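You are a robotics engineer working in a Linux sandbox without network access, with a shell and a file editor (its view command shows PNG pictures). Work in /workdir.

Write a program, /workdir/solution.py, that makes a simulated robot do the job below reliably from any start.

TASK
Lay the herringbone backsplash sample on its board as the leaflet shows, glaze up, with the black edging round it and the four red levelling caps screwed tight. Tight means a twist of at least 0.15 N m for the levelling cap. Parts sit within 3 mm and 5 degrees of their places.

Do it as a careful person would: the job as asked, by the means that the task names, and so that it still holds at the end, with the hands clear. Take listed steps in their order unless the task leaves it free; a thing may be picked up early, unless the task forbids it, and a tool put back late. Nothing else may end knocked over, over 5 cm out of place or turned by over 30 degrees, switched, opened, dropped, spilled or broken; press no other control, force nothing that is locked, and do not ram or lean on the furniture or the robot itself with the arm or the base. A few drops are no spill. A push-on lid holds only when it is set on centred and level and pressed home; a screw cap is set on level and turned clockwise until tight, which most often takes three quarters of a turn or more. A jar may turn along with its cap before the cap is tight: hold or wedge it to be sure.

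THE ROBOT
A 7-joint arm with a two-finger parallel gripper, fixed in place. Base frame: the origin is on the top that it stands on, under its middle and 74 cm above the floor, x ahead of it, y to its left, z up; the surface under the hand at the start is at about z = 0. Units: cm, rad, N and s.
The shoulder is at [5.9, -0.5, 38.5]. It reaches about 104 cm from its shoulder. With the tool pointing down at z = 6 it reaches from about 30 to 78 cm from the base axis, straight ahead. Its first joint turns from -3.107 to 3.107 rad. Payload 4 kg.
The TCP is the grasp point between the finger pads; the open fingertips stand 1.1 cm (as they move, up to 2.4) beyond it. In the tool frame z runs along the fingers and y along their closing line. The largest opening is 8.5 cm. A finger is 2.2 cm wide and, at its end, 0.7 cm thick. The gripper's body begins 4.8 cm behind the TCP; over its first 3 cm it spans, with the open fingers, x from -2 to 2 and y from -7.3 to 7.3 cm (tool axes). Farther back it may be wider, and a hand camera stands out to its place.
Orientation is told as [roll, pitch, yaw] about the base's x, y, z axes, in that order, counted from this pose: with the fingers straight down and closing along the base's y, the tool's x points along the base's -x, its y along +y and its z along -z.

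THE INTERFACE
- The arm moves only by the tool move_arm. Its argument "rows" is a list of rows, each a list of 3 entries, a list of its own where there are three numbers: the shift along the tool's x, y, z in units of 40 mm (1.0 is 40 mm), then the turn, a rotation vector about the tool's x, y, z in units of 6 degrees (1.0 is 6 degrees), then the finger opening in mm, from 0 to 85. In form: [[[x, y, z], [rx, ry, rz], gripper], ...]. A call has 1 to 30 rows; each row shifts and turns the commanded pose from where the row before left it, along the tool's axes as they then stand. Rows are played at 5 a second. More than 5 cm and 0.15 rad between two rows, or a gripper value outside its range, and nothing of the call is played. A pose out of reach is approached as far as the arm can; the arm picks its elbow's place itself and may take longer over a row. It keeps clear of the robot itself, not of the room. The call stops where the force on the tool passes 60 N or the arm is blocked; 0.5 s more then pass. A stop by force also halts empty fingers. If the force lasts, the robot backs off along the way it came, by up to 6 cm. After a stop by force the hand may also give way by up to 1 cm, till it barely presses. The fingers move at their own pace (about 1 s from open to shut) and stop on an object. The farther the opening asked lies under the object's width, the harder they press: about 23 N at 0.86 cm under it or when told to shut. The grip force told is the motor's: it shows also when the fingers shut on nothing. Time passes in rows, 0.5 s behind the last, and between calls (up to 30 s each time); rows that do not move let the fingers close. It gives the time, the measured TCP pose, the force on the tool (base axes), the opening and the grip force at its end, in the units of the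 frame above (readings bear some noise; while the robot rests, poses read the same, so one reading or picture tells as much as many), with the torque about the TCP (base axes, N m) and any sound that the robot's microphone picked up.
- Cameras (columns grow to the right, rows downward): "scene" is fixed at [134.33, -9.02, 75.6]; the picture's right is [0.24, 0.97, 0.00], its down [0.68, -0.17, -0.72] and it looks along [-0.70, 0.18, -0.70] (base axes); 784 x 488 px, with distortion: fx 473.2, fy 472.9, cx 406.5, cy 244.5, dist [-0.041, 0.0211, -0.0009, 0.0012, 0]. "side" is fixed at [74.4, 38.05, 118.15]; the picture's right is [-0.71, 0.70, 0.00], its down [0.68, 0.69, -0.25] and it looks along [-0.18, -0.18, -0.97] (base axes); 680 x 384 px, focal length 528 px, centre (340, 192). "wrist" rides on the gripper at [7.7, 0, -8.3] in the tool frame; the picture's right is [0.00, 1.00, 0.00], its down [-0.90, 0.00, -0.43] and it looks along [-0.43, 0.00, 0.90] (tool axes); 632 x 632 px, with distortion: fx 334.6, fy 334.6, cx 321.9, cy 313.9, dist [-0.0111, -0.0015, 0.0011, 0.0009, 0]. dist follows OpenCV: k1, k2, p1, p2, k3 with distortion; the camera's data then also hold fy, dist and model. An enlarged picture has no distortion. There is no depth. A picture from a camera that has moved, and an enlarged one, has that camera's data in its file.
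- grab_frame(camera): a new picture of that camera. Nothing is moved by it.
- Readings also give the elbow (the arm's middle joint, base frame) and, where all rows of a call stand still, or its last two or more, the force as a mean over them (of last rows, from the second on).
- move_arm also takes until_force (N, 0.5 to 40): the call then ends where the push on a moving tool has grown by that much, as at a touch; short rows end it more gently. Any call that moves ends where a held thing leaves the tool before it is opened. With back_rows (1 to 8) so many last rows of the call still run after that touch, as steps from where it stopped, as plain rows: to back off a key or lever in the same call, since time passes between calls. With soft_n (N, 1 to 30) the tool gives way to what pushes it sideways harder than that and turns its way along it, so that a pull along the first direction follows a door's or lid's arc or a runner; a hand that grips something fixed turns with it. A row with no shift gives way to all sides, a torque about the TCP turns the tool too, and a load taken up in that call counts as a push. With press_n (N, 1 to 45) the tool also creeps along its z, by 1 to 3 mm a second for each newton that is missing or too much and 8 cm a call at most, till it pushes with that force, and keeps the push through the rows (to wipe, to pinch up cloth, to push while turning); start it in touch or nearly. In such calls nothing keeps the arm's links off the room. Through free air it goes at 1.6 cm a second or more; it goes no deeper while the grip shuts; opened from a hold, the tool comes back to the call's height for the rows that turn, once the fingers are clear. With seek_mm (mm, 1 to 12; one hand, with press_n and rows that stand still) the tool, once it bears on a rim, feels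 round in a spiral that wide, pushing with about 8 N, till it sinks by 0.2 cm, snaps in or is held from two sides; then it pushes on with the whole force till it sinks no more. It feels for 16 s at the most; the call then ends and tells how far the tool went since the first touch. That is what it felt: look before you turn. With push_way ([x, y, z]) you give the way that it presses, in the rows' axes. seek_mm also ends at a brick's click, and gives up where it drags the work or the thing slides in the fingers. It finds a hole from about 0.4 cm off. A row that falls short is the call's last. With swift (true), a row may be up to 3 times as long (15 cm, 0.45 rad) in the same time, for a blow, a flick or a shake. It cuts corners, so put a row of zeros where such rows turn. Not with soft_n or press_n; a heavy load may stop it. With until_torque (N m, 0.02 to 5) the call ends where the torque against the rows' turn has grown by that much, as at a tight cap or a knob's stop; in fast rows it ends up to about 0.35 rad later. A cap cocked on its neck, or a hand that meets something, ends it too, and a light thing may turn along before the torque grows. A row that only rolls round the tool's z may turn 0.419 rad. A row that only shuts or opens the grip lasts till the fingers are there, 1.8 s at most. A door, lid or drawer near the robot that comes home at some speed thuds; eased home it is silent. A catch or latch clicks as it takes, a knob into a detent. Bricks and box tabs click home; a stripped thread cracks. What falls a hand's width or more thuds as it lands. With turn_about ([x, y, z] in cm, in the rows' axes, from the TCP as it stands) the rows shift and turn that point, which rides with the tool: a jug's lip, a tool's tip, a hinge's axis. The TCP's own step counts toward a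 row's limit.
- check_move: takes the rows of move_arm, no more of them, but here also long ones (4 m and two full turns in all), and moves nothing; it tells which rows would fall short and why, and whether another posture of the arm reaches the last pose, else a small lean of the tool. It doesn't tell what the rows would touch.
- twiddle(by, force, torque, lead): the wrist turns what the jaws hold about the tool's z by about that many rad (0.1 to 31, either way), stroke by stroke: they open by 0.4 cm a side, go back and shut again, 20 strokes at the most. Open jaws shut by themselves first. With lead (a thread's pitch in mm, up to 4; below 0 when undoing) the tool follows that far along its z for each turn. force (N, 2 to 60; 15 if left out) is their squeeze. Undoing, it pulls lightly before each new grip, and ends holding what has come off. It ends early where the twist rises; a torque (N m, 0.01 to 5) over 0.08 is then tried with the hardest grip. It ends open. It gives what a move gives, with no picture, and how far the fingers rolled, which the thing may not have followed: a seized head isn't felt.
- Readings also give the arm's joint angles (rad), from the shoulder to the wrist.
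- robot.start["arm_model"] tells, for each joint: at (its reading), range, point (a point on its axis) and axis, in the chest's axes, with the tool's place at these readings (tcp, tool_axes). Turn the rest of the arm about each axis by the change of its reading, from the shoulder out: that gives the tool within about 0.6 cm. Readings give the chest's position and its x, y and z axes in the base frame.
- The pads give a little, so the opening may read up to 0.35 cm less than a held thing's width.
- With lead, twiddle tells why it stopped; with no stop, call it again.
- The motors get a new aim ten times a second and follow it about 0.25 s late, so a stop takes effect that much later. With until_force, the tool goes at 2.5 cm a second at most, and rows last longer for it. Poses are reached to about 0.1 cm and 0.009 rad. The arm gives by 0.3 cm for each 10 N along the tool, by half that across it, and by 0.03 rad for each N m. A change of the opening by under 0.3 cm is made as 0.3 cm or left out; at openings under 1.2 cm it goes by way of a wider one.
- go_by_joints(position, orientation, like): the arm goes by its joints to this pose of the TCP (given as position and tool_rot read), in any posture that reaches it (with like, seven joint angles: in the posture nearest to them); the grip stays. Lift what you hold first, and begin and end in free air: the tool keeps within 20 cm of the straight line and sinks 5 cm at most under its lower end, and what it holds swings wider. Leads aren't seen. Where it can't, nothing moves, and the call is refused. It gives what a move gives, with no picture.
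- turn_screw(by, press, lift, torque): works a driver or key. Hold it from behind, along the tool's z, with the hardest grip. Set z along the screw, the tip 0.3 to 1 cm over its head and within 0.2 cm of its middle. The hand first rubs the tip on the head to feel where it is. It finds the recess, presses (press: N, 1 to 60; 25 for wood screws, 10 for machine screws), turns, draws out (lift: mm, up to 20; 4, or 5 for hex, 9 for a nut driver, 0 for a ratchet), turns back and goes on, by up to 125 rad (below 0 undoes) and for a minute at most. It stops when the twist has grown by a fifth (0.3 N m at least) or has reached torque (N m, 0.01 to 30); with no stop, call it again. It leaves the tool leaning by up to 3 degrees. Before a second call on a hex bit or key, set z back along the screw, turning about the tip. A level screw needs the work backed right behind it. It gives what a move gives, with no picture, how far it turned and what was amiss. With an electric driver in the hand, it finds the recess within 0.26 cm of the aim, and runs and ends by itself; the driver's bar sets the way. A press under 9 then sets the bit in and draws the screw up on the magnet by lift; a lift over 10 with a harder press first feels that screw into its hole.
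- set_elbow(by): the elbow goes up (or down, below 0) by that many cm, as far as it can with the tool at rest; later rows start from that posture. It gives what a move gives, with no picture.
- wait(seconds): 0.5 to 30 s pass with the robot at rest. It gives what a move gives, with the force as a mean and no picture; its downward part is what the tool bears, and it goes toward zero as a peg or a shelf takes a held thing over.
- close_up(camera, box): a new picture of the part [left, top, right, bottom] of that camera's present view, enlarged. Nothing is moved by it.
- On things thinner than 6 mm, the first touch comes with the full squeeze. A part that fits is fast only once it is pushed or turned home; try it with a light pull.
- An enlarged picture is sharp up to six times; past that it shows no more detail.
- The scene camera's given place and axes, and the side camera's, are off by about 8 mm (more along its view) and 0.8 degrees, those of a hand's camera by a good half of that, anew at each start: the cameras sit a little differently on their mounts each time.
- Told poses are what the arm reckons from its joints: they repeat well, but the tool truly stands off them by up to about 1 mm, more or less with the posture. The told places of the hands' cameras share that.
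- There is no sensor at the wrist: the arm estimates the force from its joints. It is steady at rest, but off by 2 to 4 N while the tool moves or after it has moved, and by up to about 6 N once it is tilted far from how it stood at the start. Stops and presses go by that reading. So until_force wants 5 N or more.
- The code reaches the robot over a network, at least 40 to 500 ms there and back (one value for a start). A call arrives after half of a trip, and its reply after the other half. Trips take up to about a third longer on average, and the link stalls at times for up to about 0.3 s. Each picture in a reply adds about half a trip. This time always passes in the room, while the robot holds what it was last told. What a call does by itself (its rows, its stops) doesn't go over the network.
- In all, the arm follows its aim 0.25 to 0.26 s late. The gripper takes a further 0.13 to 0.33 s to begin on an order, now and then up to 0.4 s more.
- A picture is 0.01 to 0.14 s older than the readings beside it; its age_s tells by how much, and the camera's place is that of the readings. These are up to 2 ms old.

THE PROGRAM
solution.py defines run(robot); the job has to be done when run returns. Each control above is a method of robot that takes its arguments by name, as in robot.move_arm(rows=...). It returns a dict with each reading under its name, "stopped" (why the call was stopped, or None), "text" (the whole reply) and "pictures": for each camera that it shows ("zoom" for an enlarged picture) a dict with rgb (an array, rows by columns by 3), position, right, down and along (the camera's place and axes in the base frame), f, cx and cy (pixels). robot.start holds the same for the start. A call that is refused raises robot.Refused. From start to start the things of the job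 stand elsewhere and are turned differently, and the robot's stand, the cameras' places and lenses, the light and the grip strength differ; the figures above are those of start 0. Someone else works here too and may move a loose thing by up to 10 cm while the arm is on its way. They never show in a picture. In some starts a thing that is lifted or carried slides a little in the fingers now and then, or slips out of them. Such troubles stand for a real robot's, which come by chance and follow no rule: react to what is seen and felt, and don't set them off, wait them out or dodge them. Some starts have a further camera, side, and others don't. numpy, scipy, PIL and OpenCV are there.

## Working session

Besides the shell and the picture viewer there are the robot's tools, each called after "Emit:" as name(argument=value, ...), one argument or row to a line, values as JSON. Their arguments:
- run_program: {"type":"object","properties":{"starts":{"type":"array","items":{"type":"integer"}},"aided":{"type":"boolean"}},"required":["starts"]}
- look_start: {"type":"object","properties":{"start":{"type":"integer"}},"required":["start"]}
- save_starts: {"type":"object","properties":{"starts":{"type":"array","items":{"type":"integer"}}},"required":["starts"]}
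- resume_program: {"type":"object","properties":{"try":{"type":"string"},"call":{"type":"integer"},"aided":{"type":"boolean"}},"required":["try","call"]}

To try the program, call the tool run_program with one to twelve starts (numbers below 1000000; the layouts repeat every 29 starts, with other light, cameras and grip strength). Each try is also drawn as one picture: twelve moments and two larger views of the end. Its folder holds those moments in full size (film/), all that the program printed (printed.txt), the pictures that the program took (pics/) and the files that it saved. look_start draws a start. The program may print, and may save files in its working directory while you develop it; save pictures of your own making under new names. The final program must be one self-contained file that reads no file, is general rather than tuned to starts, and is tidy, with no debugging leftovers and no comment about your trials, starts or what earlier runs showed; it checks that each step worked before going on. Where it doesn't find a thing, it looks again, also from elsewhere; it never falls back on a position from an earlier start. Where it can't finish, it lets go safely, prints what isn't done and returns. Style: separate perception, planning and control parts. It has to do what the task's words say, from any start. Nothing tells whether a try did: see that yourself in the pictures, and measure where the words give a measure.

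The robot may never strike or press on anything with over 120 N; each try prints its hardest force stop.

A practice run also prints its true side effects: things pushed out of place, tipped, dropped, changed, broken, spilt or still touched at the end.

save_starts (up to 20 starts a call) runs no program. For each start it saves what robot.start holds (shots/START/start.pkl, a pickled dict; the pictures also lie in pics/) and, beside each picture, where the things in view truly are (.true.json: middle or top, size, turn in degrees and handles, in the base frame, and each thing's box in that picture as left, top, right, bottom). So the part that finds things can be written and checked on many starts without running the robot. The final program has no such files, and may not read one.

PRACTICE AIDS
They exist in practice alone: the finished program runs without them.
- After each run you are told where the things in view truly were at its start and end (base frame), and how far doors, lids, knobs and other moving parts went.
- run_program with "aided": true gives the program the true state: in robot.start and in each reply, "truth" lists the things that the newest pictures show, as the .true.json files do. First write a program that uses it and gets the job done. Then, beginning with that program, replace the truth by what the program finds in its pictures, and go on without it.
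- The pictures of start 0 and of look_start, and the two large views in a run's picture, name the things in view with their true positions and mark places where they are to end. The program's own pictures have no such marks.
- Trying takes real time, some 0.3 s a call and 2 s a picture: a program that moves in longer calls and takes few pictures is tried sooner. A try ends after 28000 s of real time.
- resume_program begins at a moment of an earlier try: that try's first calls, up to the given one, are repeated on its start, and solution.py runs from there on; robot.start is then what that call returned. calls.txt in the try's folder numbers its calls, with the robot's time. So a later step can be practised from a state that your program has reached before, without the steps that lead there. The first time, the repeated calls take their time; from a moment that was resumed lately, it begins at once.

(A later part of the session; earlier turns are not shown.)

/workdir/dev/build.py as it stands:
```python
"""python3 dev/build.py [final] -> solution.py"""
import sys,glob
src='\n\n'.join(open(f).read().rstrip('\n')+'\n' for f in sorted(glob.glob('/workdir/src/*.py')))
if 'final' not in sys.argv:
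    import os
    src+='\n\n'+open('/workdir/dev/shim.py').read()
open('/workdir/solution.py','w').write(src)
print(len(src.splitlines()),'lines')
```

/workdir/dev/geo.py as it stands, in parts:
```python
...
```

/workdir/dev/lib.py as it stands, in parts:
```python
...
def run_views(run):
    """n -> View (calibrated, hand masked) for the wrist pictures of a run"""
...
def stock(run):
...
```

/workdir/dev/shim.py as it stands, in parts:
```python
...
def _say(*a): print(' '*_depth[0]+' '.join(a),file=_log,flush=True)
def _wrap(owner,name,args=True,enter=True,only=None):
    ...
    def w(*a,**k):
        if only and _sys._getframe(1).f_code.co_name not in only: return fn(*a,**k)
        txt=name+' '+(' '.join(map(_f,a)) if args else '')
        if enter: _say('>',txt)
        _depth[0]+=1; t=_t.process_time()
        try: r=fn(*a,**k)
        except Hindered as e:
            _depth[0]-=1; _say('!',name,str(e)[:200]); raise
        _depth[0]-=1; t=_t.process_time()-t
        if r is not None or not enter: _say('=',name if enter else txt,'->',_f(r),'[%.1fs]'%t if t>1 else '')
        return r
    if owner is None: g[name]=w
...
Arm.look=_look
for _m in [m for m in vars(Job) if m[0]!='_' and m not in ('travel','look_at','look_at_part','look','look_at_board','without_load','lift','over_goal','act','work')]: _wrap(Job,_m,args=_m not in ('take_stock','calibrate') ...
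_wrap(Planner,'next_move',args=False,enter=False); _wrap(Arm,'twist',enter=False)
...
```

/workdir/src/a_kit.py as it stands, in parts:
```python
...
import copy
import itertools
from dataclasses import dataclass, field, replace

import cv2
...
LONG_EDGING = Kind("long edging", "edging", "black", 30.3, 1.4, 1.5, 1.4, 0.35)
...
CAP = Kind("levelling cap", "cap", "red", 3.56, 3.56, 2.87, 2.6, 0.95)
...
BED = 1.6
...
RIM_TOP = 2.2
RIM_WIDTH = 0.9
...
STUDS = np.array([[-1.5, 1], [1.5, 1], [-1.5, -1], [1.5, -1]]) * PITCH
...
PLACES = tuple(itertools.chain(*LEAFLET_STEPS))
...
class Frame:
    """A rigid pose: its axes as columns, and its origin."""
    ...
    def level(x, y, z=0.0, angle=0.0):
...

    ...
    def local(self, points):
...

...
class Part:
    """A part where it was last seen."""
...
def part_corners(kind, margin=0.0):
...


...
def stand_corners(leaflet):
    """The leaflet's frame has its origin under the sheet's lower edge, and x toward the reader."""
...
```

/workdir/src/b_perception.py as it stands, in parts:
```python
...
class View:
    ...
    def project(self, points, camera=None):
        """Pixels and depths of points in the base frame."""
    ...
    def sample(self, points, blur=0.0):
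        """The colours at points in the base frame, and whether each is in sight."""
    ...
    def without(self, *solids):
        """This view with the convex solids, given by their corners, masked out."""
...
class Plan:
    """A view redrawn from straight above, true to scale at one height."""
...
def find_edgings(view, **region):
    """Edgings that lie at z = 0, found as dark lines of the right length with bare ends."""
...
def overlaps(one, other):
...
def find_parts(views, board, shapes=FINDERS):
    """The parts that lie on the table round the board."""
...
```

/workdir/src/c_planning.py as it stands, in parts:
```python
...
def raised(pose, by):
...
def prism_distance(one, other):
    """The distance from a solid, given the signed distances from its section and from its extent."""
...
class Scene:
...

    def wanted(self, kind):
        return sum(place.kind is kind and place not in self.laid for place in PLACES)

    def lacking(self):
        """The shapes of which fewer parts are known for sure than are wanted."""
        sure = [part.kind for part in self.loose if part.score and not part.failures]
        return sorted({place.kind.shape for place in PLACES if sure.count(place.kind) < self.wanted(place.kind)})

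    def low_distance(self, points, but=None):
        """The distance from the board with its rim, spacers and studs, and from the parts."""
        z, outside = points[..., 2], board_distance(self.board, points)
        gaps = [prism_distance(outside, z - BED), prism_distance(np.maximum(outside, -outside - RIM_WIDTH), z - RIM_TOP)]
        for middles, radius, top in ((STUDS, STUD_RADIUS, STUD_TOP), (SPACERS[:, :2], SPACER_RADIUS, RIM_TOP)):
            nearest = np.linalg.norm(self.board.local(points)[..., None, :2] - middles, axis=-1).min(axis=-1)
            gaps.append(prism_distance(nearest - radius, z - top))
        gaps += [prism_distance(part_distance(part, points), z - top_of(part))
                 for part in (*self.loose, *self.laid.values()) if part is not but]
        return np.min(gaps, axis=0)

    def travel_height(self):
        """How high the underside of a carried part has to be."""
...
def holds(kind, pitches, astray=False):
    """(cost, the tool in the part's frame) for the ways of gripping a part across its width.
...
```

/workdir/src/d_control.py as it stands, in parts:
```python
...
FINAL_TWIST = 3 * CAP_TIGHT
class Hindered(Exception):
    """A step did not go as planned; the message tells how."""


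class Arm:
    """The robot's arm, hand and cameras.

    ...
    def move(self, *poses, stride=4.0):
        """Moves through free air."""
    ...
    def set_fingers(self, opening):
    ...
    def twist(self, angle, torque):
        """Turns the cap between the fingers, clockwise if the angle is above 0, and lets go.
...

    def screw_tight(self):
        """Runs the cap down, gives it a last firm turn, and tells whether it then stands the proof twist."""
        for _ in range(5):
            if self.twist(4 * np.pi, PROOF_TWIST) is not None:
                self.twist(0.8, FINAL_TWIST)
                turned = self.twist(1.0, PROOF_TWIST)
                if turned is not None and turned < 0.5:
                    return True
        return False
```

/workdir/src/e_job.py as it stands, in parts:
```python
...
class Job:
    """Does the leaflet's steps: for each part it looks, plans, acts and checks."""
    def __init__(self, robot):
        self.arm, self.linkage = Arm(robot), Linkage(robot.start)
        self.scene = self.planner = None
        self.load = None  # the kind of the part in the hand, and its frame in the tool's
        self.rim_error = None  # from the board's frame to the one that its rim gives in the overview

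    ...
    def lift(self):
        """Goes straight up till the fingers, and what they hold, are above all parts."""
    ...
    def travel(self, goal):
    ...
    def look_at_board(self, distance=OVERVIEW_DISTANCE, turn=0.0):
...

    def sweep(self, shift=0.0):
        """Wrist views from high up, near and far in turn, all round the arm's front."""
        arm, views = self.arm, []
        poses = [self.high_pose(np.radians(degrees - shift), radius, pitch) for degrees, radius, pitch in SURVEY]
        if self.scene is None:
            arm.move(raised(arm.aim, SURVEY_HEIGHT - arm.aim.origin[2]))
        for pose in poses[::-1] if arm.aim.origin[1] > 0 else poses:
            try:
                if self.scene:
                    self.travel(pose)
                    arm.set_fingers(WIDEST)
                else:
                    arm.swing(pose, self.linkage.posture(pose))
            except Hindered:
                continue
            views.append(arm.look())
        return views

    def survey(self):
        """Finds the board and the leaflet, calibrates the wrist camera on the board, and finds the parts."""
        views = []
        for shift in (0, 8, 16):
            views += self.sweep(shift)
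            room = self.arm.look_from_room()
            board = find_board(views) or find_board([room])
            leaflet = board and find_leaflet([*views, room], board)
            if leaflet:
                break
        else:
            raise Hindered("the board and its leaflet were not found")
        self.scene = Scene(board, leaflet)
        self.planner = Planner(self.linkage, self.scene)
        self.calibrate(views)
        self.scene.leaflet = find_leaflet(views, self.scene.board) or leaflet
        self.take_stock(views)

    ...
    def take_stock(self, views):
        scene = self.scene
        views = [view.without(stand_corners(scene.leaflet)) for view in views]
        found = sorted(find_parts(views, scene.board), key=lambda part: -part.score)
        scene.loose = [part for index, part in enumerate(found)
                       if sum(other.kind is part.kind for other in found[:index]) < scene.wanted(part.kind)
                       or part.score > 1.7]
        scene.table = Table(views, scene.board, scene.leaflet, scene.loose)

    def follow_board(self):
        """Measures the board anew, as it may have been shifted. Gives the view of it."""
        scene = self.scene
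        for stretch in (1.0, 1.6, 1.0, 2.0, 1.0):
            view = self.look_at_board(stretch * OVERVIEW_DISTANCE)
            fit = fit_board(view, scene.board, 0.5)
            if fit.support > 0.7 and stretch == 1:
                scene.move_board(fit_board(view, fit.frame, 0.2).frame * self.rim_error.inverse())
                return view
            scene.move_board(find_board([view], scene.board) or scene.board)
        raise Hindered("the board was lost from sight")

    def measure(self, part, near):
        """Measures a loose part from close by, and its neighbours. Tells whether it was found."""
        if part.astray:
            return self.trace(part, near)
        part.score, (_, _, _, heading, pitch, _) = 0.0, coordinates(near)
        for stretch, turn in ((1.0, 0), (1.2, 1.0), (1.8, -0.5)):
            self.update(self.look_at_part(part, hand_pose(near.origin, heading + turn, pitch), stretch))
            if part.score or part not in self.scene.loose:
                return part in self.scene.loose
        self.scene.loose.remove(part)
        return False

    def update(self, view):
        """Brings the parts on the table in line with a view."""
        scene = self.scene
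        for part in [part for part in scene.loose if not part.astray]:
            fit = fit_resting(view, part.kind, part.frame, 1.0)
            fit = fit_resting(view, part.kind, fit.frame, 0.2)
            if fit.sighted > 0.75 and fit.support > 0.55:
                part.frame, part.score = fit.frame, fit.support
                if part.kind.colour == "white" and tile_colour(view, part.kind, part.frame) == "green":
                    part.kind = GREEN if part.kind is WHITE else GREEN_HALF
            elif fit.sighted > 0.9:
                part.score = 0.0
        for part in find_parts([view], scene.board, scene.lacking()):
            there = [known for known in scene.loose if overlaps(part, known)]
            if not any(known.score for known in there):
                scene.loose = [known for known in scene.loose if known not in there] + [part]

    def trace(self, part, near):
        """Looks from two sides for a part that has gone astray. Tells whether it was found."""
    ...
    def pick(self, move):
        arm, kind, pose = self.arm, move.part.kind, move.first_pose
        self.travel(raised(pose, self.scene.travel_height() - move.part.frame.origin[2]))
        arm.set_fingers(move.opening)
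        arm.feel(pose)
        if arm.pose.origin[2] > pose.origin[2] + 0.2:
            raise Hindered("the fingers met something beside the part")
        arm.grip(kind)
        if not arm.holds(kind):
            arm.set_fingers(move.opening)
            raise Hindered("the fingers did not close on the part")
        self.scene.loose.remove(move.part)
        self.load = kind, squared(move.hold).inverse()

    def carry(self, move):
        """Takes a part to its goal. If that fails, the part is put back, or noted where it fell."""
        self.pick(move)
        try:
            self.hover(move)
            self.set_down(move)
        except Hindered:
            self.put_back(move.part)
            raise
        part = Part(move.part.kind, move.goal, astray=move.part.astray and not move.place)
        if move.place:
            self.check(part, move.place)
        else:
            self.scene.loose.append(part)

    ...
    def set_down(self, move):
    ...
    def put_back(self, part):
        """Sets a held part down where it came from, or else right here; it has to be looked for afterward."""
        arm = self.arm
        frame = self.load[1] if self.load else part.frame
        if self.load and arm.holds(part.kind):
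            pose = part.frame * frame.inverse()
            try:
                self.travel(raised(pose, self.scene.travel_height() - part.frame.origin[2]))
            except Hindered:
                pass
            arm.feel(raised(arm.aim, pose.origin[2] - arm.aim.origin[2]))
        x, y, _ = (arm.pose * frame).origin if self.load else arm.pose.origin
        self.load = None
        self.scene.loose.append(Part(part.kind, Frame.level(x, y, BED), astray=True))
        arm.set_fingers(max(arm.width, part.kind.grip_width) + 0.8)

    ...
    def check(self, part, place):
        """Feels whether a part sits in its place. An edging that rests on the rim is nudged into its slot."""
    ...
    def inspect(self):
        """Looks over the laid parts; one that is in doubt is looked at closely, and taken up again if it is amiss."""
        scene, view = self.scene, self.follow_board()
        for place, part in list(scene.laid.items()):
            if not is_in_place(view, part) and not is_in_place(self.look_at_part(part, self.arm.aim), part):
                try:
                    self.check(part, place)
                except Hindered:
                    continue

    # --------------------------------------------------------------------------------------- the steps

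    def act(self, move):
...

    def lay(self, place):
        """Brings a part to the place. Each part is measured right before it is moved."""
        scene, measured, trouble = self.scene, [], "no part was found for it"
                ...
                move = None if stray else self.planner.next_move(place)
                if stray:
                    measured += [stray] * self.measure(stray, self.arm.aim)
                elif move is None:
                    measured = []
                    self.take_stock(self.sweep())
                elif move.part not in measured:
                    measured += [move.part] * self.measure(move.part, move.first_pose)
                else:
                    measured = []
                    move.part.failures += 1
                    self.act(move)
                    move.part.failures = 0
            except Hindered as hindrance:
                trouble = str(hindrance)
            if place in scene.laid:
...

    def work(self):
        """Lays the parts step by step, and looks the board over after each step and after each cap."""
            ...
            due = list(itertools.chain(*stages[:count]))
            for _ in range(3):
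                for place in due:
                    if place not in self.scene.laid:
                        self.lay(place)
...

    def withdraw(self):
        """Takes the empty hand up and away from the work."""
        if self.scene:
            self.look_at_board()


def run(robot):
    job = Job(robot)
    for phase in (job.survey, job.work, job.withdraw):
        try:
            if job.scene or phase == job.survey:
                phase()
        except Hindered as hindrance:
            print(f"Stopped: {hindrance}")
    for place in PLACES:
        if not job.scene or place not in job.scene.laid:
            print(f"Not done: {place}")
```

```bash
cd /workdir && python3 - <<'E'
import re
def sub(f,a,b):
    s=open(f).read(); assert s.count(a)==1,(f,a,s.count(a)); open(f,'w').write(s.replace(a,b))
P='src/c_planning.py'; J='src/e_job.py'; C='src/d_control.py'
sub(P,'''    def wanted(self, kind):
        return sum(place.kind is kind and place not in self.laid for place in PLACES)

    def lacking(self):
        """The shapes of which fewer parts are known for sure than are wanted."""
        sure = [part.kind for part in self.loose if part.score and not part.failures]
        return sorted({place.kind.shape for place in PLACES if sure.count(place.kind) < self.wanted(place.kind)})
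''','''    def wanted(self, kind):
        return sum(place.kind is kind and place not in self.laid for place in PLACES)

    def lacks(self, kind):
        """Whether fewer parts of the kind are known for sure than are wanted."""
        return self.wanted(kind) > sum(part.kind is kind and part.score > 0 and not part.failures
                                       for part in self.loose)

    def is_on_stud(self, part):
        gaps = np.linalg.norm(self.board.local(part.frame.origin)[:2] - STUDS, axis=1)
        return part.kind is CAP and part.frame.lean < 0.4 and gaps.min() < 0.9
''')
sub(P,'''        gaps = [prism_distance(outside, z - BED), prism_distance(np.maximum(outside, -outside - RIM_WIDTH), z - RIM_TOP)]
''','''        rim = np.maximum(outside, -outside - RIM_WIDTH)
        gaps = [prism_distance(outside, z - BED), prism_distance(rim, z - RIM_TOP)]
''')
sub(C,'''    def screw_tight(self):''','''    def unscrew(self):
        """Undoes the cap between the fingers till it comes off its stud."""
        for _ in range(3):
            self.twist(-4 * np.pi, 2 * FINAL_TWIST)
            if self.holds(CAP):
                return
        raise Hindered("the cap did not come off its stud")

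    def screw_tight(self):''')
sub(J,'''        for part in find_parts([view], scene.board, scene.lacking()):''','''        shapes = {place.kind.shape for place in PLACES if scene.lacks(place.kind)}
        for part in find_parts([view], scene.board, sorted(shapes)):''')
sub(J,'''        found = sorted(find_parts(views, scene.board), key=lambda part: -part.score)
        scene.loose = [part for index, part in enumerate(found)
                       if sum(other.kind is part.kind for other in found[:index]) < scene.wanted(part.kind)
                       or part.score > 1.7]
''','''        strays = [replace(part, failures=0) for part in scene.loose if part.astray]
        found = [part for part in find_parts(views, scene.board)
                 if not any(stray.kind is part.kind and overlaps(stray, part) for stray in strays)]
        found = strays + sorted(found, key=lambda part: -part.score)
        scene.loose = [part for index, part in enumerate(found)
                       if sum(other.kind is part.kind for other in found[:index]) < scene.wanted(part.kind)
                       or part.score > 1.7]
''')
sub(J,'''    def follow_board(self):''','''    def search(self, kind, *spots):
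        """Looks over the whole table anew; if a part still lacks, it may lie at one of the spots or on the board."""
        scene = self.scene
        self.take_stock(self.sweep(next(self.sweep_shifts)))
        for spot in (*spots, *scene.board([(-8, 1, BED), (8, 1, BED)])):
            if scene.lacks(kind):
                scene.loose.append(Part(kind, Frame.level(*spot), astray=True))
                self.trace(scene.loose[-1], self.arm.aim)

    def follow_board(self):''')
sub(J,'''    def sweep(self, shift=0.0):''','''    def sweep(self, shift):''')
sub(J,'''        for shift in (0, 8, 16):
            views += self.sweep(shift)
''','''        for _ in range(3):
            views += self.sweep(next(self.sweep_shifts))
''')
sub(J,'''        self.load = None  # the kind''','''        self.sweep_shifts = itertools.cycle((0, 8, 16))  # degrees, so that each sweep looks from elsewhere
        self.load = None  # the kind''')
sub(J,'''            raise Hindered("the fingers met something beside the part")
''','''            raise Hindered("the fingers met something beside the part")
        if self.scene.is_on_stud(move.part):
            arm.unscrew()
''')
sub(J,'''        scene, view = self.scene, self.follow_board()
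        for place, part in list(scene.laid.items()):
            if not is_in_place''','''        scene, view = self.scene, self.follow_board()
        clamped = any(place.kind is CAP for place in scene.laid)
        for place, part in list(scene.laid.items()):
            if clamped and part.kind.shape == "tile":
                continue
            if not is_in_place''')
sub(J,'''                if stray:
                    measured += [stray] * self.measure(stray, self.arm.aim)
                elif move is None:
                    measured = []
                    self.take_stock(self.sweep())
                elif move.part not in measured:
                    measured += [move.part] * self.measure(move.part, move.first_pose)
                else:
                    measured = []
                    move.part.failures += 1
                    self.act(move)
                    move.part.failures = 0
            except Hindered as hindrance:
''','''                if stray:
                    measured.append(stray)
                    if not self.trace(stray, self.arm.aim):
                        self.search(stray.kind, stray.frame.origin)
                elif move is None:
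                    measured = []
                    self.search(place.kind)
                elif move.part not in measured:
                    measured += [move.part] * self.measure(move.part, move.first_pose)
                else:
                    measured = []
                    self.attempt(move)
            except Hindered as hindrance:
''')
sub(J,'''        if part.astray:
            return self.trace(part, near)
        part.score,''','''        part.score,''')
sub(J,'''    def lay(self, place):''','''    def attempt(self, move):
        """Acts, and keeps count of failures: a part that resists twice may not lie as it seems to."""
        try:
            self.act(move)
            move.part.failures = 0
        except Hindered:
            move.part.failures += 1
            move.part.astray |= move.part.failures > 1
            raise

    def lay(self, place):''')
E
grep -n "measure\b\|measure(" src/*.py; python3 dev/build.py
```

```text
src/e_job.py:170:    def measure(self, part, near):
src/e_job.py:415:                    measured += [move.part] * self.measure(move.part, move.first_pose)
2193 lines
```

```bash
cd /workdir && python3 - <<'E'
def sub(f,a,b):
    s=open(f).read(); assert s.count(a)==1,(f,a,s.count(a)); open(f,'w').write(s.replace(a,b))
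P='src/c_planning.py'; J='src/e_job.py'; C='src/d_control.py'
s=open(J).read(); i=s.index('    def withdraw(self):')
s=s[:i]+'''    def withdraw(self):
        """Takes the open hand up and away from the work."""
        if self.scene:
            with suppress(*TROUBLES):
                self.arm.set_fingers(self.arm.width + 0.8)
                self.lift()
                self.look_at_board()

    def undone(self):
        return [place for place in PLACES if self.scene is None or place not in self.scene.laid]


def run(robot):
    job = Job(robot)
    try:
        job.survey()
        job.work()
    except TROUBLES as trouble:
        print(f"Stopped: {trouble}")
    job.withdraw()
    for place in job.undone():
        print(f"Not done: {place}")
'''
open(J,'w').write(s)
sub('src/a_kit.py','import itertools\n','import itertools\nfrom contextlib import suppress\n')
sub(C,'''    """A step did not go as planned; the message tells how."""
''','''    """A step did not go as planned; the message tells how."""


TROUBLES = (Hindered, ValueError, cv2.error)  # the latter two come from fits to pictures that show too little
''')
sub(J,'''            self.set_down(move)
        except Hindered:''','''            self.set_down(move)
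        except TROUBLES:''')
sub(J,'''            try:
                self.travel(raised(pose, self.scene.travel_height() - part.frame.origin[2]))
            except Hindered:
                pass
''','''            with suppress(Hindered):
                self.travel(raised(pose, self.scene.travel_height() - part.frame.origin[2]))
''')
sub(J,'''                try:
                    self.check(part, place)
                except Hindered:
                    continue
''','''                with suppress(Hindered):
                    self.check(part, place)
''')
sub(J,'''            except Hindered as hindrance:
                trouble = str(hindrance)
''','''            except TROUBLES as hindrance:
                trouble = str(hindrance)
''')
sub('dev/shim.py','''            _depth[0]-=1; _say('!',name,str(e)[:200]); raise
''','''            _depth[0]-=1; _say('!',name,str(e)[:200]); raise
        except Exception as e:
            import traceback; _depth[0]-=1; _say('!',name,'EXC',repr(e)[:200]); print(traceback.format_exc(),file=_texts,flush=True); raise
''')
sub('dev/shim.py',"'over_goal','act','work')","'over_goal','act','work','attempt','undone','high_pose')")
E
python3 dev/build.py; python3 -c "
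import ast;ast.parse(open('/workdir/solution.py').read())"
```

```text
2200 lines
```

Emit:
run_program(
  starts=[2040,2052,2055,2031],
)

```text
start 2040: the program ran to its end; ended at 1508 s after 582 calls; force stops 0; side effects: none; picture: runs/017_start2040/film.png
truly, at the start (base frame, cm): tile sample board middle [56.7, 19.9, 2.1], turned 135.0 degrees; white half tile middle [51.0, 46.7, 0.5], turned 124.0 degrees; white tile middle [87.0, 12.0, 0.5], turned 133.0 degrees; white tile middle [97.5, 0.3, 0.5], turned -33.0 degrees; white tile middle [79.2, 8.3, 0.5], turned 132.0 degrees; white tile middle [87.3, -2.0, 0.5], turned 129.0 degrees; white half tile middle [35.2, 39.5, 0.5], turned 46.0 degrees; green tile middle [74.6, -1.2, 0.5], turned 125.0 degrees; green half tile middle [41.7, 35.3, 0.5], turned 139.0 degrees; green tile middle [86.6, -12.8, 0.5], turned 125.0 degrees; green tile middle [67.4, -7.6, 0.5], turned -44.0 degrees; green half tile middle [28.4, 22.0, 0.5], turned -72.0 degrees; green tile middle [74.0, -21.2, 0.5], turned 16.0 degrees; short black edging middle [33.0, 47.6, 0.8], turned 135.0 degrees; short black edging middle [35.5, 55.3, 0.8], turned 137.0 degrees; long black edging middle [22.2, 53.4, 0.8], turned 146.0 degrees
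truly, at the end (base frame, cm): tile sample board middle [56.7, 19.9, 2.1], turned 135.0 degrees; white half tile middle [51.6, 14.9, 2.1], turned 135.0 degrees; white tile middle [57.4, 12.9, 2.1], turned -135.0 degrees; white tile middle [49.7, 28.2, 2.1], turned 45.0 degrees; white tile middle [65.0, 13.0, 2.1], turned -135.0 degrees; white tile middle [57.4, 28.3, 2.1], turned -135.0 degrees; white half tile middle [63.1, 26.3, 2.1], turned 45.0 degrees; green tile middle [68.8, 20.6, 2.1], turned 135.0 degrees; green half tile middle [55.5, 33.9, 2.1], turned 135.0 degrees; green tile middle [45.9, 20.6, 2.1], turned 135.0 degrees; green tile middle [53.5, 20.6, 2.1], turned -44.0 degrees; green half tile middle [59.3, 7.3, 2.1], turned -45.0 degrees; green tile middle [61.1, 20.6, 2.1], turned -45.0 degrees; short black edging middle [67.4, 10.2, 2.4], turned 135.0 degrees; short black edging middle [46.9, 30.5, 2.4], turned 135.0 degrees; long black edging middle [49.0, 12.3, 2.4], turned 45.0 degrees

start 2052: the program ran to its end; ended at 1755 s after 645 calls; force stops 0; side effects: none; picture: runs/017_start2052/film.png
truly, at the start (base frame, cm): tile sample board middle [57.6, 20.2, 2.1], turned 132.0 degrees; white half tile middle [61.9, 40.9, 0.5], turned -52.0 degrees; white tile middle [86.8, 15.3, 0.5], turned 136.0 degrees; white tile middle [99.1, -0.9, 0.5], turned 172.0 degrees; white tile middle [80.3, 8.5, 0.5], turned 132.0 degrees; white tile middle [63.4, -26.8, 0.5], turned 148.0 degrees; white half tile middle [47.8, 43.9, 0.5], turned 112.0 degrees; green tile middle [75.8, 2.6, 0.5], turned 135.0 degrees; green half tile middle [20.0, 31.3, 0.5], turned -81.0 degrees; green tile middle [85.0, -12.4, 0.5],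 turned 62.0 degrees; green tile middle [67.9, -3.2, 0.5], turned 137.0 degrees; green half tile middle [33.1, 32.0, 0.5], turned 159.0 degrees; green tile middle [64.7, -11.2, 0.5], turned -59.0 degrees; short black edging middle [27.8, 62.3, 0.8], turned -31.0 degrees; short black edging middle [42.9, 48.4, 0.8], turned 132.0 degrees; long black edging middle [26.5, 52.8, 0.8], turned 135.0 degrees
truly, at the end (base frame, cm): tile sample board middle [57.7, 20.2, 2.1], turned 132.0 degrees; white half tile middle [64.4, 26.3, 2.1], turned -48.0 degrees; white tile middle [51.2, 28.9, 2.1], turned -138.0 degrees; white tile middle [58.0, 13.2, 2.1], turned -138.0 degrees; white tile middle [58.8, 28.5, 2.1], turned -138.0 degrees; white tile middle [65.6, 12.8, 2.1], turned -138.0 degrees; white half tile middle [52.3, 15.4, 2.1], turned 131.0 degrees; green tile middle [62.2, 20.7, 2.1], turned 132.0 degrees; green half tile middle [59.6, 7.4, 2.1], turned -48.0 degrees; green tile middle [47.0, 21.5, 2.1], turned -48.0 degrees; green tile middle [69.8, 20.2, 2.1], turned 132.0 degrees; green half tile middle [57.2, 34.3, 2.1], turned 132.0 degrees; green tile middle [54.6, 21.0, 2.1], turned -48.0 degrees; short black edging middle [48.6, 31.5, 2.4], turned -48.0 degrees; short black edging middle [67.9, 10.0, 2.4], turned 132.0 degrees; long black edging middle [49.6, 13.0, 2.4], turned 42.0 degrees

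start 2055: the program ran to its end; ended at 1435 s after 513 calls; force stops 0; side effects: none; picture: runs/017_start2055/film.png
truly, at the start (base frame, cm): tile sample board middle [58.1, 20.5, 2.1], turned 139.0 degrees; white half tile middle [68.1, 36.6, 0.5], turned -48.0 degrees; white tile middle [86.0, 11.2, 0.5], turned 128.0 degrees; white tile middle [96.6, -2.2, 0.5], turned 149.0 degrees; white tile middle [78.8, 7.4, 0.5], turned 137.0 degrees; white tile middle [86.2, -6.7, 0.5], turned 127.0 degrees; white half tile middle [41.6, 42.4, 0.5], turned 72.0 degrees; green tile middle [75.1, 0.0, 0.5], turned 136.0 degrees; green half tile middle [51.0, 46.4, 0.5], turned 122.0 degrees; green tile middle [54.5, -18.9, 0.5], turned 3.0 degrees; green tile middle [68.9, -8.3, 0.5], turned 121.0 degrees; green half tile middle [35.7, 31.5, 0.5], turned -115.0 degrees; green tile middle [74.9, -22.3, 0.5], turned -135.0 degrees; short black edging middle [33.4, 45.3, 0.8], turned 128.0 degrees; short black edging middle [27.4, 50.5, 0.8], turned 137.0 degrees; long black edging middle [27.9, 55.9, 0.8], turned 135.0 degrees
truly, at the end (base frame, cm): tile sample board middle [58.1, 20.5, 2.1], turned 139.0 degrees; white half tile middle [64.2, 27.3, 2.1], turned -41.0 degrees; white tile middle [50.6, 28.4, 2.1], turned -131.0 degrees; white tile middle [59.3, 13.6, 2.1], turned -132.0 degrees; white tile middle [66.9, 14.1, 2.1], turned -131.0 degrees; white tile middle [58.2, 28.8, 2.1], turned -131.0 degrees; white half tile middle [53.4, 15.1, 2.1], turned 49.0 degrees; green tile middle [70.2, 21.9, 2.1], turned 139.0 degrees; green half tile middle [56.1, 34.4, 2.1], turned 139.0 degrees; green tile middle [54.9, 20.9, 2.1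], turned -41.0 degrees; green tile middle [62.5, 21.5, 2.1], turned 139.0 degrees; green half tile middle [61.6, 8.0, 2.1], turned -132.0 degrees; green tile middle [47.3, 20.5, 2.1], turned 139.0 degrees; short black edging middle [47.7, 30.5, 2.4], turned 139.0 degrees; short black edging middle [69.5, 11.5, 2.4], turned 139.0 degrees; long black edging middle [50.9, 12.4, 2.4], turned 49.0 degrees

start 2031: the program ran to its end; ended at 1749 s after 737 calls; force stops 0; side effects: none; picture: runs/017_start2031/film.png
truly, at the start (base frame, cm): tile sample board middle [55.8, 21.4, 2.1], turned 139.0 degrees; white half tile middle [28.9, 65.1, 0.5], turned 120.0 degrees; white tile middle [83.5, 16.3, 0.5], turned -143.0 degrees; white tile middle [97.7, 2.1, 0.5], turned 47.0 degrees; white tile middle [77.4, 7.4, 0.5], turned 134.0 degrees; white tile middle [86.0, -1.4, 0.5], turned 136.0 degrees; white half tile middle [46.1, 42.1, 0.5], turned 140.0 degrees; green tile middle [71.5, -0.3, 0.5], turned 120.0 degrees; green half tile middle [40.0, 35.7, 0.5], turned 126.0 degrees; green tile middle [83.0, -11.2, 0.5], turned 120.0 degrees; green tile middle [61.6, -14.9, 0.5], turned -98.0 degrees; green half tile middle [32.8, 31.2, 0.5], turned 105.0 degrees; green tile middle [71.4, -24.1, 0.5], turned -84.0 degrees; short black edging middle [26.4, 40.9, 0.8], turned 140.0 degrees; short black edging middle [29.8, 50.8, 0.8], turned 135.0 degrees; long black edging middle [26.7, 54.0, 0.8], turned 135.0 degrees
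truly, at the end (base frame, cm): tile sample board middle [55.8, 21.4, 2.1], turned 139.0 degrees; white half tile middle [51.1, 16.0, 2.1], turned 49.0 degrees; white tile middle [56.9, 14.4, 2.1], turned -132.0 degrees; white tile middle [48.3, 29.3, 2.1], turned 48.0 degrees; white tile middle [64.6, 15.0, 2.1], turned -131.0 degrees; white tile middle [55.9, 29.7, 2.1], turned -131.0 degrees; white half tile middle [61.8, 28.2, 2.1], turned 139.0 degrees; green tile middle [67.8, 22.9, 2.1], turned 139.0 degrees; green half tile middle [53.6, 35.3, 2.1], turned 138.0 degrees; green tile middle [45.0, 21.4, 2.1], turned 138.0 degrees; green tile middle [52.6, 21.9, 2.1], turned -41.0 degrees; green half tile middle [59.2, 8.9, 2.1], turned 48.0 degrees; green tile middle [60.2, 22.4, 2.1], turned -41.0 degrees; short black edging middle [67.1, 12.4, 2.4], turned 139.0 degrees; short black edging middle [45.4, 31.4, 2.4], turned 139.0 degrees; long black edging middle [48.6, 13.2, 2.4], turned 49.0 degrees
Stopped: levelling cap at (8.1, -5.4) on the board: no part was found for it
Not done: levelling cap at (8.1, -5.4) on the board
```

```bash
cd /workdir; python3 dev/brief.py 017_start2040 017_start2052 017_start2055 017_start2031
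```

```text
== 017_start2040 t1508 SWEEP cal [[-0.291, 0.053, -1.496, 0.01, -0.002, 0.003], (57.38 20.48 -0.00|135.2), 188] 
#25 t47 white tile at (-10.8, 0.0): L !#31[the fingers met something beside the part] {new white tile(76.59 6.59 -0.00)} L 0.027 
#55 t106 white tile at (5.4, -5.4): M L 0.387 !#88[the part does not sit in its place] TRACE#88 stray (57.14 27.88 1.84|45.8 lean0.075) [2.9s] NUDGE#94 0.417 0.027 
#127 t238 white tile at (-5.4, 5.4): M L 0.357 !#159[the part does not sit in its place] TRACE#159 stray (57.17 12.63 2.00|45.9 lean0.056) [4.0s] NUDGE#165 0.437 0.047 
#361 t656 long edging at (0.0, 11.8): L !#368[the fingers met something beside the part] L !#380[the fingers met something beside the part] TRACE#380 stray None stray None SWEEP L -0.02 -0.02 
#473 t852 cap at (-8.1, 5.4): L twNone tw6.21 twNone tw0.01 0.057 
#496 t1001 cap at (8.1, 5.4): L twNone tw6.07 twNone tw0.01 0.047 
#519 t1162 cap at (-8.1, -5.4): L twNone tw6.28 twNone tw0.01 0.037 
#542 t1323 cap at (8.1, -5.4): M L twNone tw6.49 tw0.01 tw0.00 0.037
== 017_start2052 t1754 SWEEP cal [[0.288, 0.368, 1.087, -0.001, -0.001, -0.008], (58.32 20.74 -0.00|131.9), 149] 
#62 t141 white half tile at (0.0, -8.1): L 0.497 !#80[the part does not sit in its place] TRACE#80 stray (64.78 25.69 1.91|41.6 lean0.065) [2.4s] NUDGE#85 0.527 0.047 
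#183 t378 green tile at (-8.1, -8.1): L !#189[the fingers met something beside the part] {new green tile(71.28 -8.10 -0.00)} L 0.037 
#209 t429 green tile at (-2.7, -2.7): L 0.357 !#227[the part does not sit in its place] TRACE#227 stray (62.34 20.28 1.99|131.7 lean0.075) [7.2s] NUDGE#232 0.447 0.027 
#335 t675 long edging at (0.0, 11.8): L !#347[the fingers met something beside the part] {new short edging(-3.08 -7.75 -0.00)} L !#359[the fingers met something beside the part] TRACE#359 stray None stray (20.25 -54.12 0.44|47.7 lean0.026) L !#372[the fingers met something beside the part] TRACE#372 stray None stray (20.22 -54.05 0.68|47.9 lean0.005) L !#385[the fingers met something beside the part] TRACE#385 stray None stray (20.22 -54.09 0.52|47.8 lean0.029) SWEEP TRACE#412 stray None stray None SWEEP L 0.477 0.127 NUDGE#461 0.487 -0.01 0.027 
#523 t1055 cap at (-8.1, 5.4): L twNone tw5.96 tw0.01 tw0.00 0.047 
#546 t1214 cap at (8.1, 5.4): L twNone tw9.05 tw0.01 tw0.01 0.037 
#569 t1382 cap at (-8.1, -5.4): M L twNone tw6.30 tw0.01 tw0.00 0.057 
#605 t1569 cap at (8.1, -5.4): M L twNone tw5.96 tw0.01 tw0.00 0.057
== 017_start2055 t1435 SWEEP cal [[0.001, 0.347, 0.407, 0.003, -0.004, 0.004], (58.66 21.12 -0.00|138.7), 154] 
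#188 t374 green tile at (-8.1, -8.1): L 0.337 !#205[the part does not sit in its place] TRACE#205 stray (70.08 21.83 1.65|138.7 lean0.041) [4.3s] NUDGE#210 -0.05 0.007 
#316 t607 long edging at (0.0, 11.8): L 0.467 0.087 NUDGE#336 0.447 -0.05 -0.03 
#398 t756 cap at (-8.1, 5.4): L twNone tw5.95 twNone tw0.01 -0.04 
#424 t914 cap at (8.1, 5.4): L twNone tw5.95 twNone tw0.03 -0.01 
#450 t1079 cap at (-8.1, -5.4): L twNone tw8.74 twNone tw0.01 -0.00 
#473 t1247 cap at (8.1, -5.4): M L twNone tw6.40 twNone tw0.00 0.007
== 017_start2031 t1748 SWEEP cal [[0.378, 0.098, -0.54, -0.0, -0.009, -0.002], (56.33 22.25 -0.00|138.8), 188] 
#91 t189 white tile at (-5.4, 5.4): S {new white tile(76.95 10.01 -0.00)} {gone white tile(75.84 9.03 0.00)} L -0.06 
#118 t241 white tile at (10.8, 0.0): S {new white tile(76.33 10.91 -0.00)} {gone white tile(75.03 11.36 0.00)} L -0.10 
#149 t303 white half tile at (0.0, 8.1): L SLIP#159 !#159[a move was stopped: stopped in row 10: the held thing left the tool; t] PUTBACK !#160[a move was stopped: stopped in row 10: the held thing left the tool; t] TRACE#160 stray (38.06 41.88 -0.10|-5.7 lean0.083) [4.2s] L -0.08 
#182 t367 green tile at (-8.1, -8.1): L SLIP#191 !#191[a move was stopped: stopped in row 5: the held thing left the tool; th] PUTBACK !#192[a move was stopped: stopped in row 5: the held thing left the tool; th] TRACE#192 stray (70.62 7.41 1.13|127.8 lean0.227) [4.1s] L 0.237 !#211[the part does not sit in its place] TRACE#211 stray (67.99 22.79 1.90|138.7 lean0.068) [4.4s] NUDGE#216 0.287 -0.11 
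#333 t650 long edging at (0.0, 11.8): SWEEP L -0.10 -0.12 
#417 t812 cap at (-8.1, 5.4): L twNone tw5.96 twNone tw0.00 -0.06 
#440 t961 cap at (8.1, 5.4): L twNone tw5.96 twNone tw0.03 -0.07 
#463 t1118 cap at (-8.1, -5.4): L twNone tw6.51 twNone tw0.01 -0.09 
#486 t1276 cap at (8.1, -5.4): SWEEP SWEEP SWEEP SWEEP SWEEP SWEEP SWEEP SWEEP SWEEP SWEEP SWEEP SWEEP !#733[levelling cap at (8.1, -5.4) on the board: no part was found for it]
```

View /workdir/runs/017_start2031/film.png

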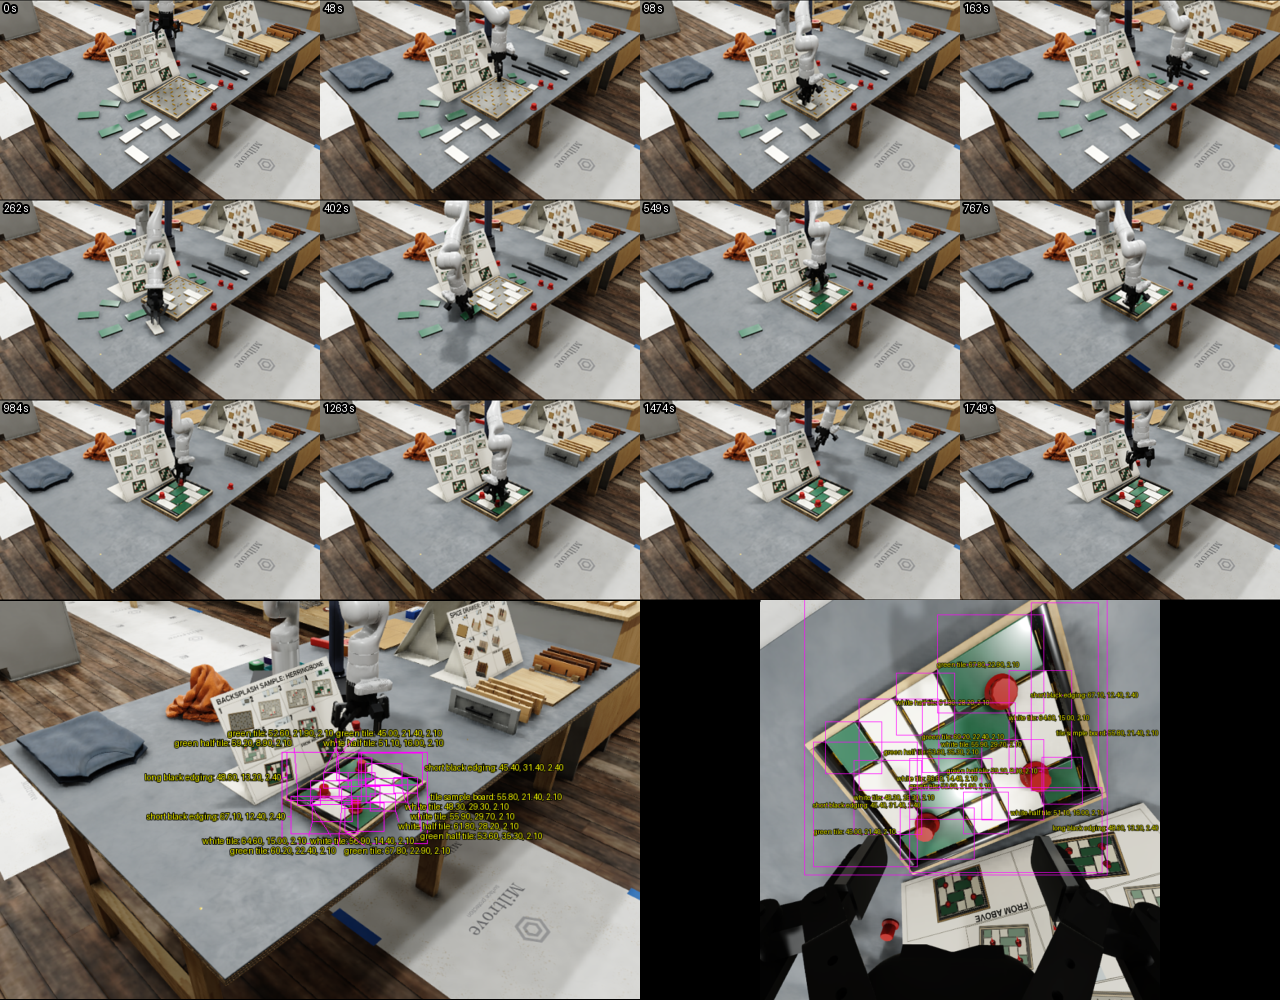

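```bash
cd /workdir && L=runs/017_start2031/log.txt; grep -n -m1 "take_stock" $L; grep -m1 -A24 "> take_stock" $L | cut -c1-150; grep -n "find_leaflet" $L | head -3; awk '/> lay  levelling cap at \(8.1, -5.4\)/{f=1} f' $L | grep -v "^ *#" | head -24 | cut -c1-170
```

```text
38: > take_stock 
 > take_stock 
     white half tile(46.08 42.24 0.00|50.5) 6.00
     green half tile(39.96 35.75 -0.00|36.1) 6.00
     green half tile(32.68 31.29 -0.00|14.4) 6.00
     green tile(71.39 -0.14 -0.00|120.6) 5.00
     levelling cap(42.50 47.63 -0.00|0.0) 5.00
     levelling cap(46.03 52.64 -0.00|0.0) 5.00
     levelling cap(65.41 39.79 -0.00|0.0) 5.00
     green tile(61.60 -14.85 -0.00|82.5) 4.83
     short edging(29.59 57.15 0.00|45.3) 4.31
     white half tile(28.72 65.20 0.00|29.4) 4.00
     levelling cap(17.58 23.26 -0.00|0.0) 4.00
     short edging(29.73 50.84 0.00|44.9) 3.09
     white tile(77.30 7.55 0.00|134.1) 3.00
     short edging(26.39 40.93 0.00|50.0) 2.65
     white tile(83.39 16.52 0.00|37.0) 2.00
     green tile(71.36 -23.90 -0.00|96.0) 2.00
     green tile(82.96 -11.06 -0.00|120.1) 2.00
     long edging(46.44 11.95 -0.00|138.9) 1.25
     white tile(97.64 2.33 0.00|47.4) 1.00
     white tile(85.93 -1.15 0.00|135.9) 1.00
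> lay  white tile at (-10.8, 0.0) on the board
 = next_move  -> LAY white tile(77.30 7.55 0.00|134.1) hold<0.00 0.00 2.39 h-3.14 p-0.00 r0.00> o6.3 -> (64.49 15.12 1.60|-131.2) c1.5 
 > measure  white tile(77.30 7.55 0.00|134.1) <77.30 7.55 2.39 h-0.80 p0.00 r-0.00>
  #28 move_ t72 <76.12 8.82 11.76 h-0.80 p0.00 r-0.00> F[0.7, 0.6, 0.2] M0.06 w8.53 q3 0.39 q7 -0.81  
25: = find_leaflet  -> (45.86 8.93 0.00|44.8) [4.5s]
37: = find_leaflet  -> (46.08 9.00 0.00|44.1) [3.9s]
> lay  levelling cap at (8.1, -5.4) on the board
 = next_move  -> SHIFT levelling cap(17.54 23.33 -0.00|0.0) hold<0.16 0.27 3.40 h1.05 p-0.25 r0.00> o4.0 -> (19.54 25.33 0.00|0.0) c65.1 
 > measure  levelling cap(17.54 23.33 -0.00|0.0) <17.70 23.60 3.40 h1.05 p-0.25 r0.00>
  > update  view489
 = measure -> True 
 = next_move  -> None 
 > search  levelling cap
  > sweep  16
  = sweep -> [9] 
  > take_stock 
      levelling cap(17.54 23.31 -0.00|0.0) 3.00
 = next_move  -> SHIFT levelling cap(17.54 23.31 -0.00|0.0) hold<0.16 0.27 3.40 h1.05 p-0.25 r0.00> o4.0 -> (17.54 27.31 0.00|0.0) c66.4 
 > measure  levelling cap(17.54 23.31 -0.00|0.0) <17.70 23.58 3.40 h1.05 p-0.25 r0.00>
  > update  view509
 = measure -> True 
 = next_move  -> None 
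 > search  levelling cap
  > sweep  0
  = sweep -> [9] 
  > take_stock 
      levelling cap(17.55 23.30 -0.00|0.0) 4.00
 = next_move  -> SHIFT levelling cap(17.55 23.30 -0.00|0.0) hold<0.16 0.27 3.40 h1.05 p-0.25 r0.00> o4.0 -> (19.55 25.30 0.00|0.0) c65.1 
 > measure  levelling cap(17.55 23.30 -0.00|0.0) <17.71 23.57 3.40 h1.05 p-0.25 r-0.00>
  > update  view530
```

```bash
cd /workdir && L=runs/017_start2040/log.txt; grep -m1 -A22 "> take_stock" $L | grep -i edg| cut -c1-150; awk '/> lay  long edging/{f=1} f' $L | head -75 | grep -v "move_ t" | cut -c1-190;  L=runs/017_start2052/log.txt; grep -m1 -A22 "> take_stock" $L | grep -i edg | cut -c1-150; awk '/> lay  long edging/{f=1} f' $L | head -45 | grep -v "move_ t" | cut -c1-190
```

```text
     short edging(24.65 57.00 -0.00|56.6) 4.22
     short edging(32.99 47.57 -0.00|45.2) 3.60
     short edging(35.43 55.35 -0.00|46.5) 3.00
     long edging(22.07 -53.00 0.00|44.3) 0.60
> lay  long edging at (0.0, 11.8) on the board
 = next_move  -> LAY long edging(22.07 -53.00 0.00|44.3) hold<0.00 0.00 2.77 h-3.14 p-0.00 r0.00> o2.8 -> (49.18 12.18 1.60|135.2) c30.3 
 > measure  long edging(22.07 -53.00 0.00|44.3) <22.07 -53.00 2.77 h-2.37 p0.00 r-0.00>
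  #364 set_e t663 <19.56 -55.34 28.12 h-2.37 p-0.00 r-0.00> F[1.5, -0.6, -1.6] M0.03 w8.52 q3 0.46 q7 -0.81  
  #365 pic wrist w8.52
  > update  view365
     moved (22.07 -53.00 0.00|44.3) long edging(22.21 -52.67 -0.00|44.8)
 = measure -> True 
 = next_move  -> LAY long edging(22.21 -52.67 -0.00|44.8) hold<0.00 0.00 2.77 h-3.14 p-0.00 r0.00> o2.8 -> (49.18 12.18 1.60|135.2) c30.3 
 > carry  LAY long edging(22.21 -52.67 -0.00|44.8) hold<0.00 0.00 2.77 h-3.14 p-0.00 r0.00> o2.8 -> (49.18 12.18 1.60|135.2) c30.3
  > pick  LAY long edging(22.21 -52.67 -0.00|44.8) hold<0.00 0.00 2.77 h-3.14 p-0.00 r0.00> o2.8 -> (49.18 12.18 1.60|135.2) c30.3
  ! pick the fingers met something beside the part
 ! carry the fingers met something beside the part
 = next_move  -> LAY long edging(22.21 -52.67 -0.00|44.8) hold<0.13 -0.00 2.75 h-3.14 p0.10 r0.00> o2.8 -> (49.18 12.18 1.60|135.2) c34.5 
 > measure  long edging(22.21 -52.67 -0.00|44.8) <22.30 -52.58 2.75 h-2.36 p0.10 r0.00>
  #371 set_e t673 <21.62 -53.19 28.34 h-2.36 p0.09 r-0.00> F[1.9, -1.1, -0.8] M0.00 w2.76 q3 0.35 q7 -0.98  
  #373 pic wrist w8.52
  > update  view373
  #375 pic wrist w8.52
  > update  view375
  #377 pic wrist w8.52
  > update  view377
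     moved (22.21 -52.67 -0.00|44.8) long edging(21.82 -53.04 -0.00|44.8)
 = measure -> True [1.4s]
 = next_move  -> LAY long edging(21.82 -53.04 -0.00|44.8) hold<0.13 -0.00 2.75 h-3.14 p0.10 r0.00> o2.8 -> (49.18 12.18 1.60|135.2) c34.5 
 > carry  LAY long edging(21.82 -53.04 -0.00|44.8) hold<0.13 -0.00 2.75 h-3.14 p0.10 r0.00> o2.8 -> (49.18 12.18 1.60|135.2) c34.5
  > pick  LAY long edging(21.82 -53.04 -0.00|44.8) hold<0.13 -0.00 2.75 h-3.14 p0.10 r0.00> o2.8 -> (49.18 12.18 1.60|135.2) c34.5
  ! pick the fingers met something beside the part
 ! carry the fingers met something beside the part
 > trace  long edging(21.82 -53.04 -0.00|44.8)* <22.04 -52.85 6.32 h-2.36 p0.10 r0.00>
  #384 pic wrist w8.52
  #386 pic wrist w8.52
  = find_stray  -> None 
  #388 pic wrist w8.52
  #390 pic wrist w8.52
  = find_stray  -> None 
 = trace -> False [1.2s]
 > search  long edging [21.824, -53.037, -0.0]
  > sweep  8
   #392 pic wrist w8.52
   #394 pic wrist w8.52
   #396 pic wrist w8.52
   #398 pic wrist w8.52
   #400 pic wrist w8.52
   #402 pic wrist w8.52
   #404 pic wrist w8.52
   #406 pic wrist w8.52
   #408 pic wrist w8.52
     short edging(29.45 55.90 0.00|45.0) 3.86
     short edging(42.33 48.79 -0.00|42.0) 3.17
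     long edging(21.91 -52.12 -0.00|46.6) 0.65
> lay  long edging at (0.0, 11.8) on the board
 = next_move  -> LAY long edging(21.91 -52.12 -0.00|46.6) hold<0.00 0.00 2.77 h-3.14 p-0.00 r0.00> o2.8 -> (49.65 12.98 1.60|131.9) c30.3 
 > measure  long edging(21.91 -52.12 -0.00|46.6) <21.91 -52.12 2.77 h-2.33 p-0.00 r0.00>
  #338 set_e t683 <19.86 -54.54 28.02 h-2.33 p-0.00 r0.00> F[0.9, -0.4, 0.5] M-0.10 w8.52 q3 0.45 q7 -0.78  
  #339 pic wrist w8.52
  > update  view339
  #341 pic wrist w8.52
  > update  view341
  #343 set_e t693 <32.77 -40.65 56.40 h-2.33 p0.19 r0.00> F[-1.5, 2.4, 1.1] M-0.03 w8.52 q3 0.49 q7 -1.26  
  #344 pic wrist w8.52
  > update  view344
     moved (21.91 -52.12 -0.00|46.6) long edging(21.27 -52.77 -0.00|47.2)
 = measure -> True [1.1s]
 = next_move  -> LAY long edging(21.27 -52.77 -0.00|47.2) hold<0.00 0.00 2.77 h-3.14 p-0.00 r0.00> o2.8 -> (49.65 12.98 1.60|131.9) c30.3 
 > carry  LAY long edging(21.27 -52.77 -0.00|47.2) hold<0.00 0.00 2.77 h-3.14 p-0.00 r0.00> o2.8 -> (49.65 12.98 1.60|131.9) c30.3
  > pick  LAY long edging(21.27 -52.77 -0.00|47.2) hold<0.00 0.00 2.77 h-3.14 p-0.00 r0.00> o2.8 -> (49.65 12.98 1.60|131.9) c30.3
  ! pick the fingers met something beside the part
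 ! carry the fingers met something beside the part
 = next_move  -> LAY long edging(21.27 -52.77 -0.00|47.2) hold<0.13 -0.00 2.75 h-3.14 p0.10 r0.00> o2.8 -> (49.65 12.98 1.60|131.9) c34.5 
 > measure  long edging(21.27 -52.77 -0.00|47.2) <21.35 -52.68 2.75 h-2.32 p0.10 r0.00>
  #350 set_e t708 <20.82 -53.16 27.94 h-2.32 p0.10 r0.00> F[0.5, 1.6, 1.0] M-0.01 w2.84 q3 0.18 q7 -1.02  
  #352 pic wrist w8.52
  > update  view352
  #354 pic wrist w8.52
  > update  view354
  #356 pic wrist w8.52
  > update  view356
     moved (21.27 -52.77 -0.00|47.2) long edging(20.94 -53.08 0.00|47.6)
     new short edging(-3.08 -7.75 -0.00|178.0) 0.60
 = measure -> True [1.3s]
 = next_move  -> LAY long edging(20.94 -53.08 0.00|47.6) hold<0.13 -0.00 2.75 h-3.14 p0.10 r0.00> o2.8 -> (49.65 12.98 1.60|131.9) c34.5 
 > carry  LAY long edging(20.94 -53.08 0.00|47.6) hold<0.13 -0.00 2.75 h-3.14 p0.10 r0.00> o2.8 -> (49.65 12.98 1.60|131.9) c34.5
  > pick  LAY long edging(20.94 -53.08 0.00|47.6) hold<0.13 -0.00 2.75 h-3.14 p0.10 r0.00> o2.8 -> (49.65 12.98 1.60|131.9) c34.5
```

```bash
cd /workdir/dev && cat > t15.py <<'E'
from lib import *
rows=[]
for run,spots in (('017_start2040',[(28,52),(22,-53)]),('017_start2052',[(32,54),(22,-53)]),('017_start2031',[(28,50),(46,12)])):
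    V=run_views(run); b,l,parts,s=stock(run); ims=[]
    for k,c in enumerate(spots):
        vs=sorted([V[n] for n in s['views']],key=lambda v:np.linalg.norm(v.project(np.array([*c,0.]))[0]-[316,260]))[:(3,1)[k]]
        for v in vs:
            P=Plan(v,0.8,7,c,24); im=v.sample(P.points)[0].astype(np.uint8)[...,::-1].copy(); im[~P.seen]//=2
            for p in find_edgings(v.without(stand_corners(l))):
                u=((p.frame(part_corners(p.kind,.3))[[0,2,6,4],:2]-P.centre)*7+P.half).astype(np.int32)
                cv2.polylines(im,[u],True,(0,0,255) if p.kind is LONG_EDGING else (0,255,0),1)
            cv2.putText(im,str(v.n),(5,15),0,.5,(255,0,255)); ims.append(im)
    rows.append(np.hstack(ims))
cv2.imwrite('/workdir/pics/t15.png',np.vstack(rows))
E
python3 t15.py
```

```text
(no output)
```

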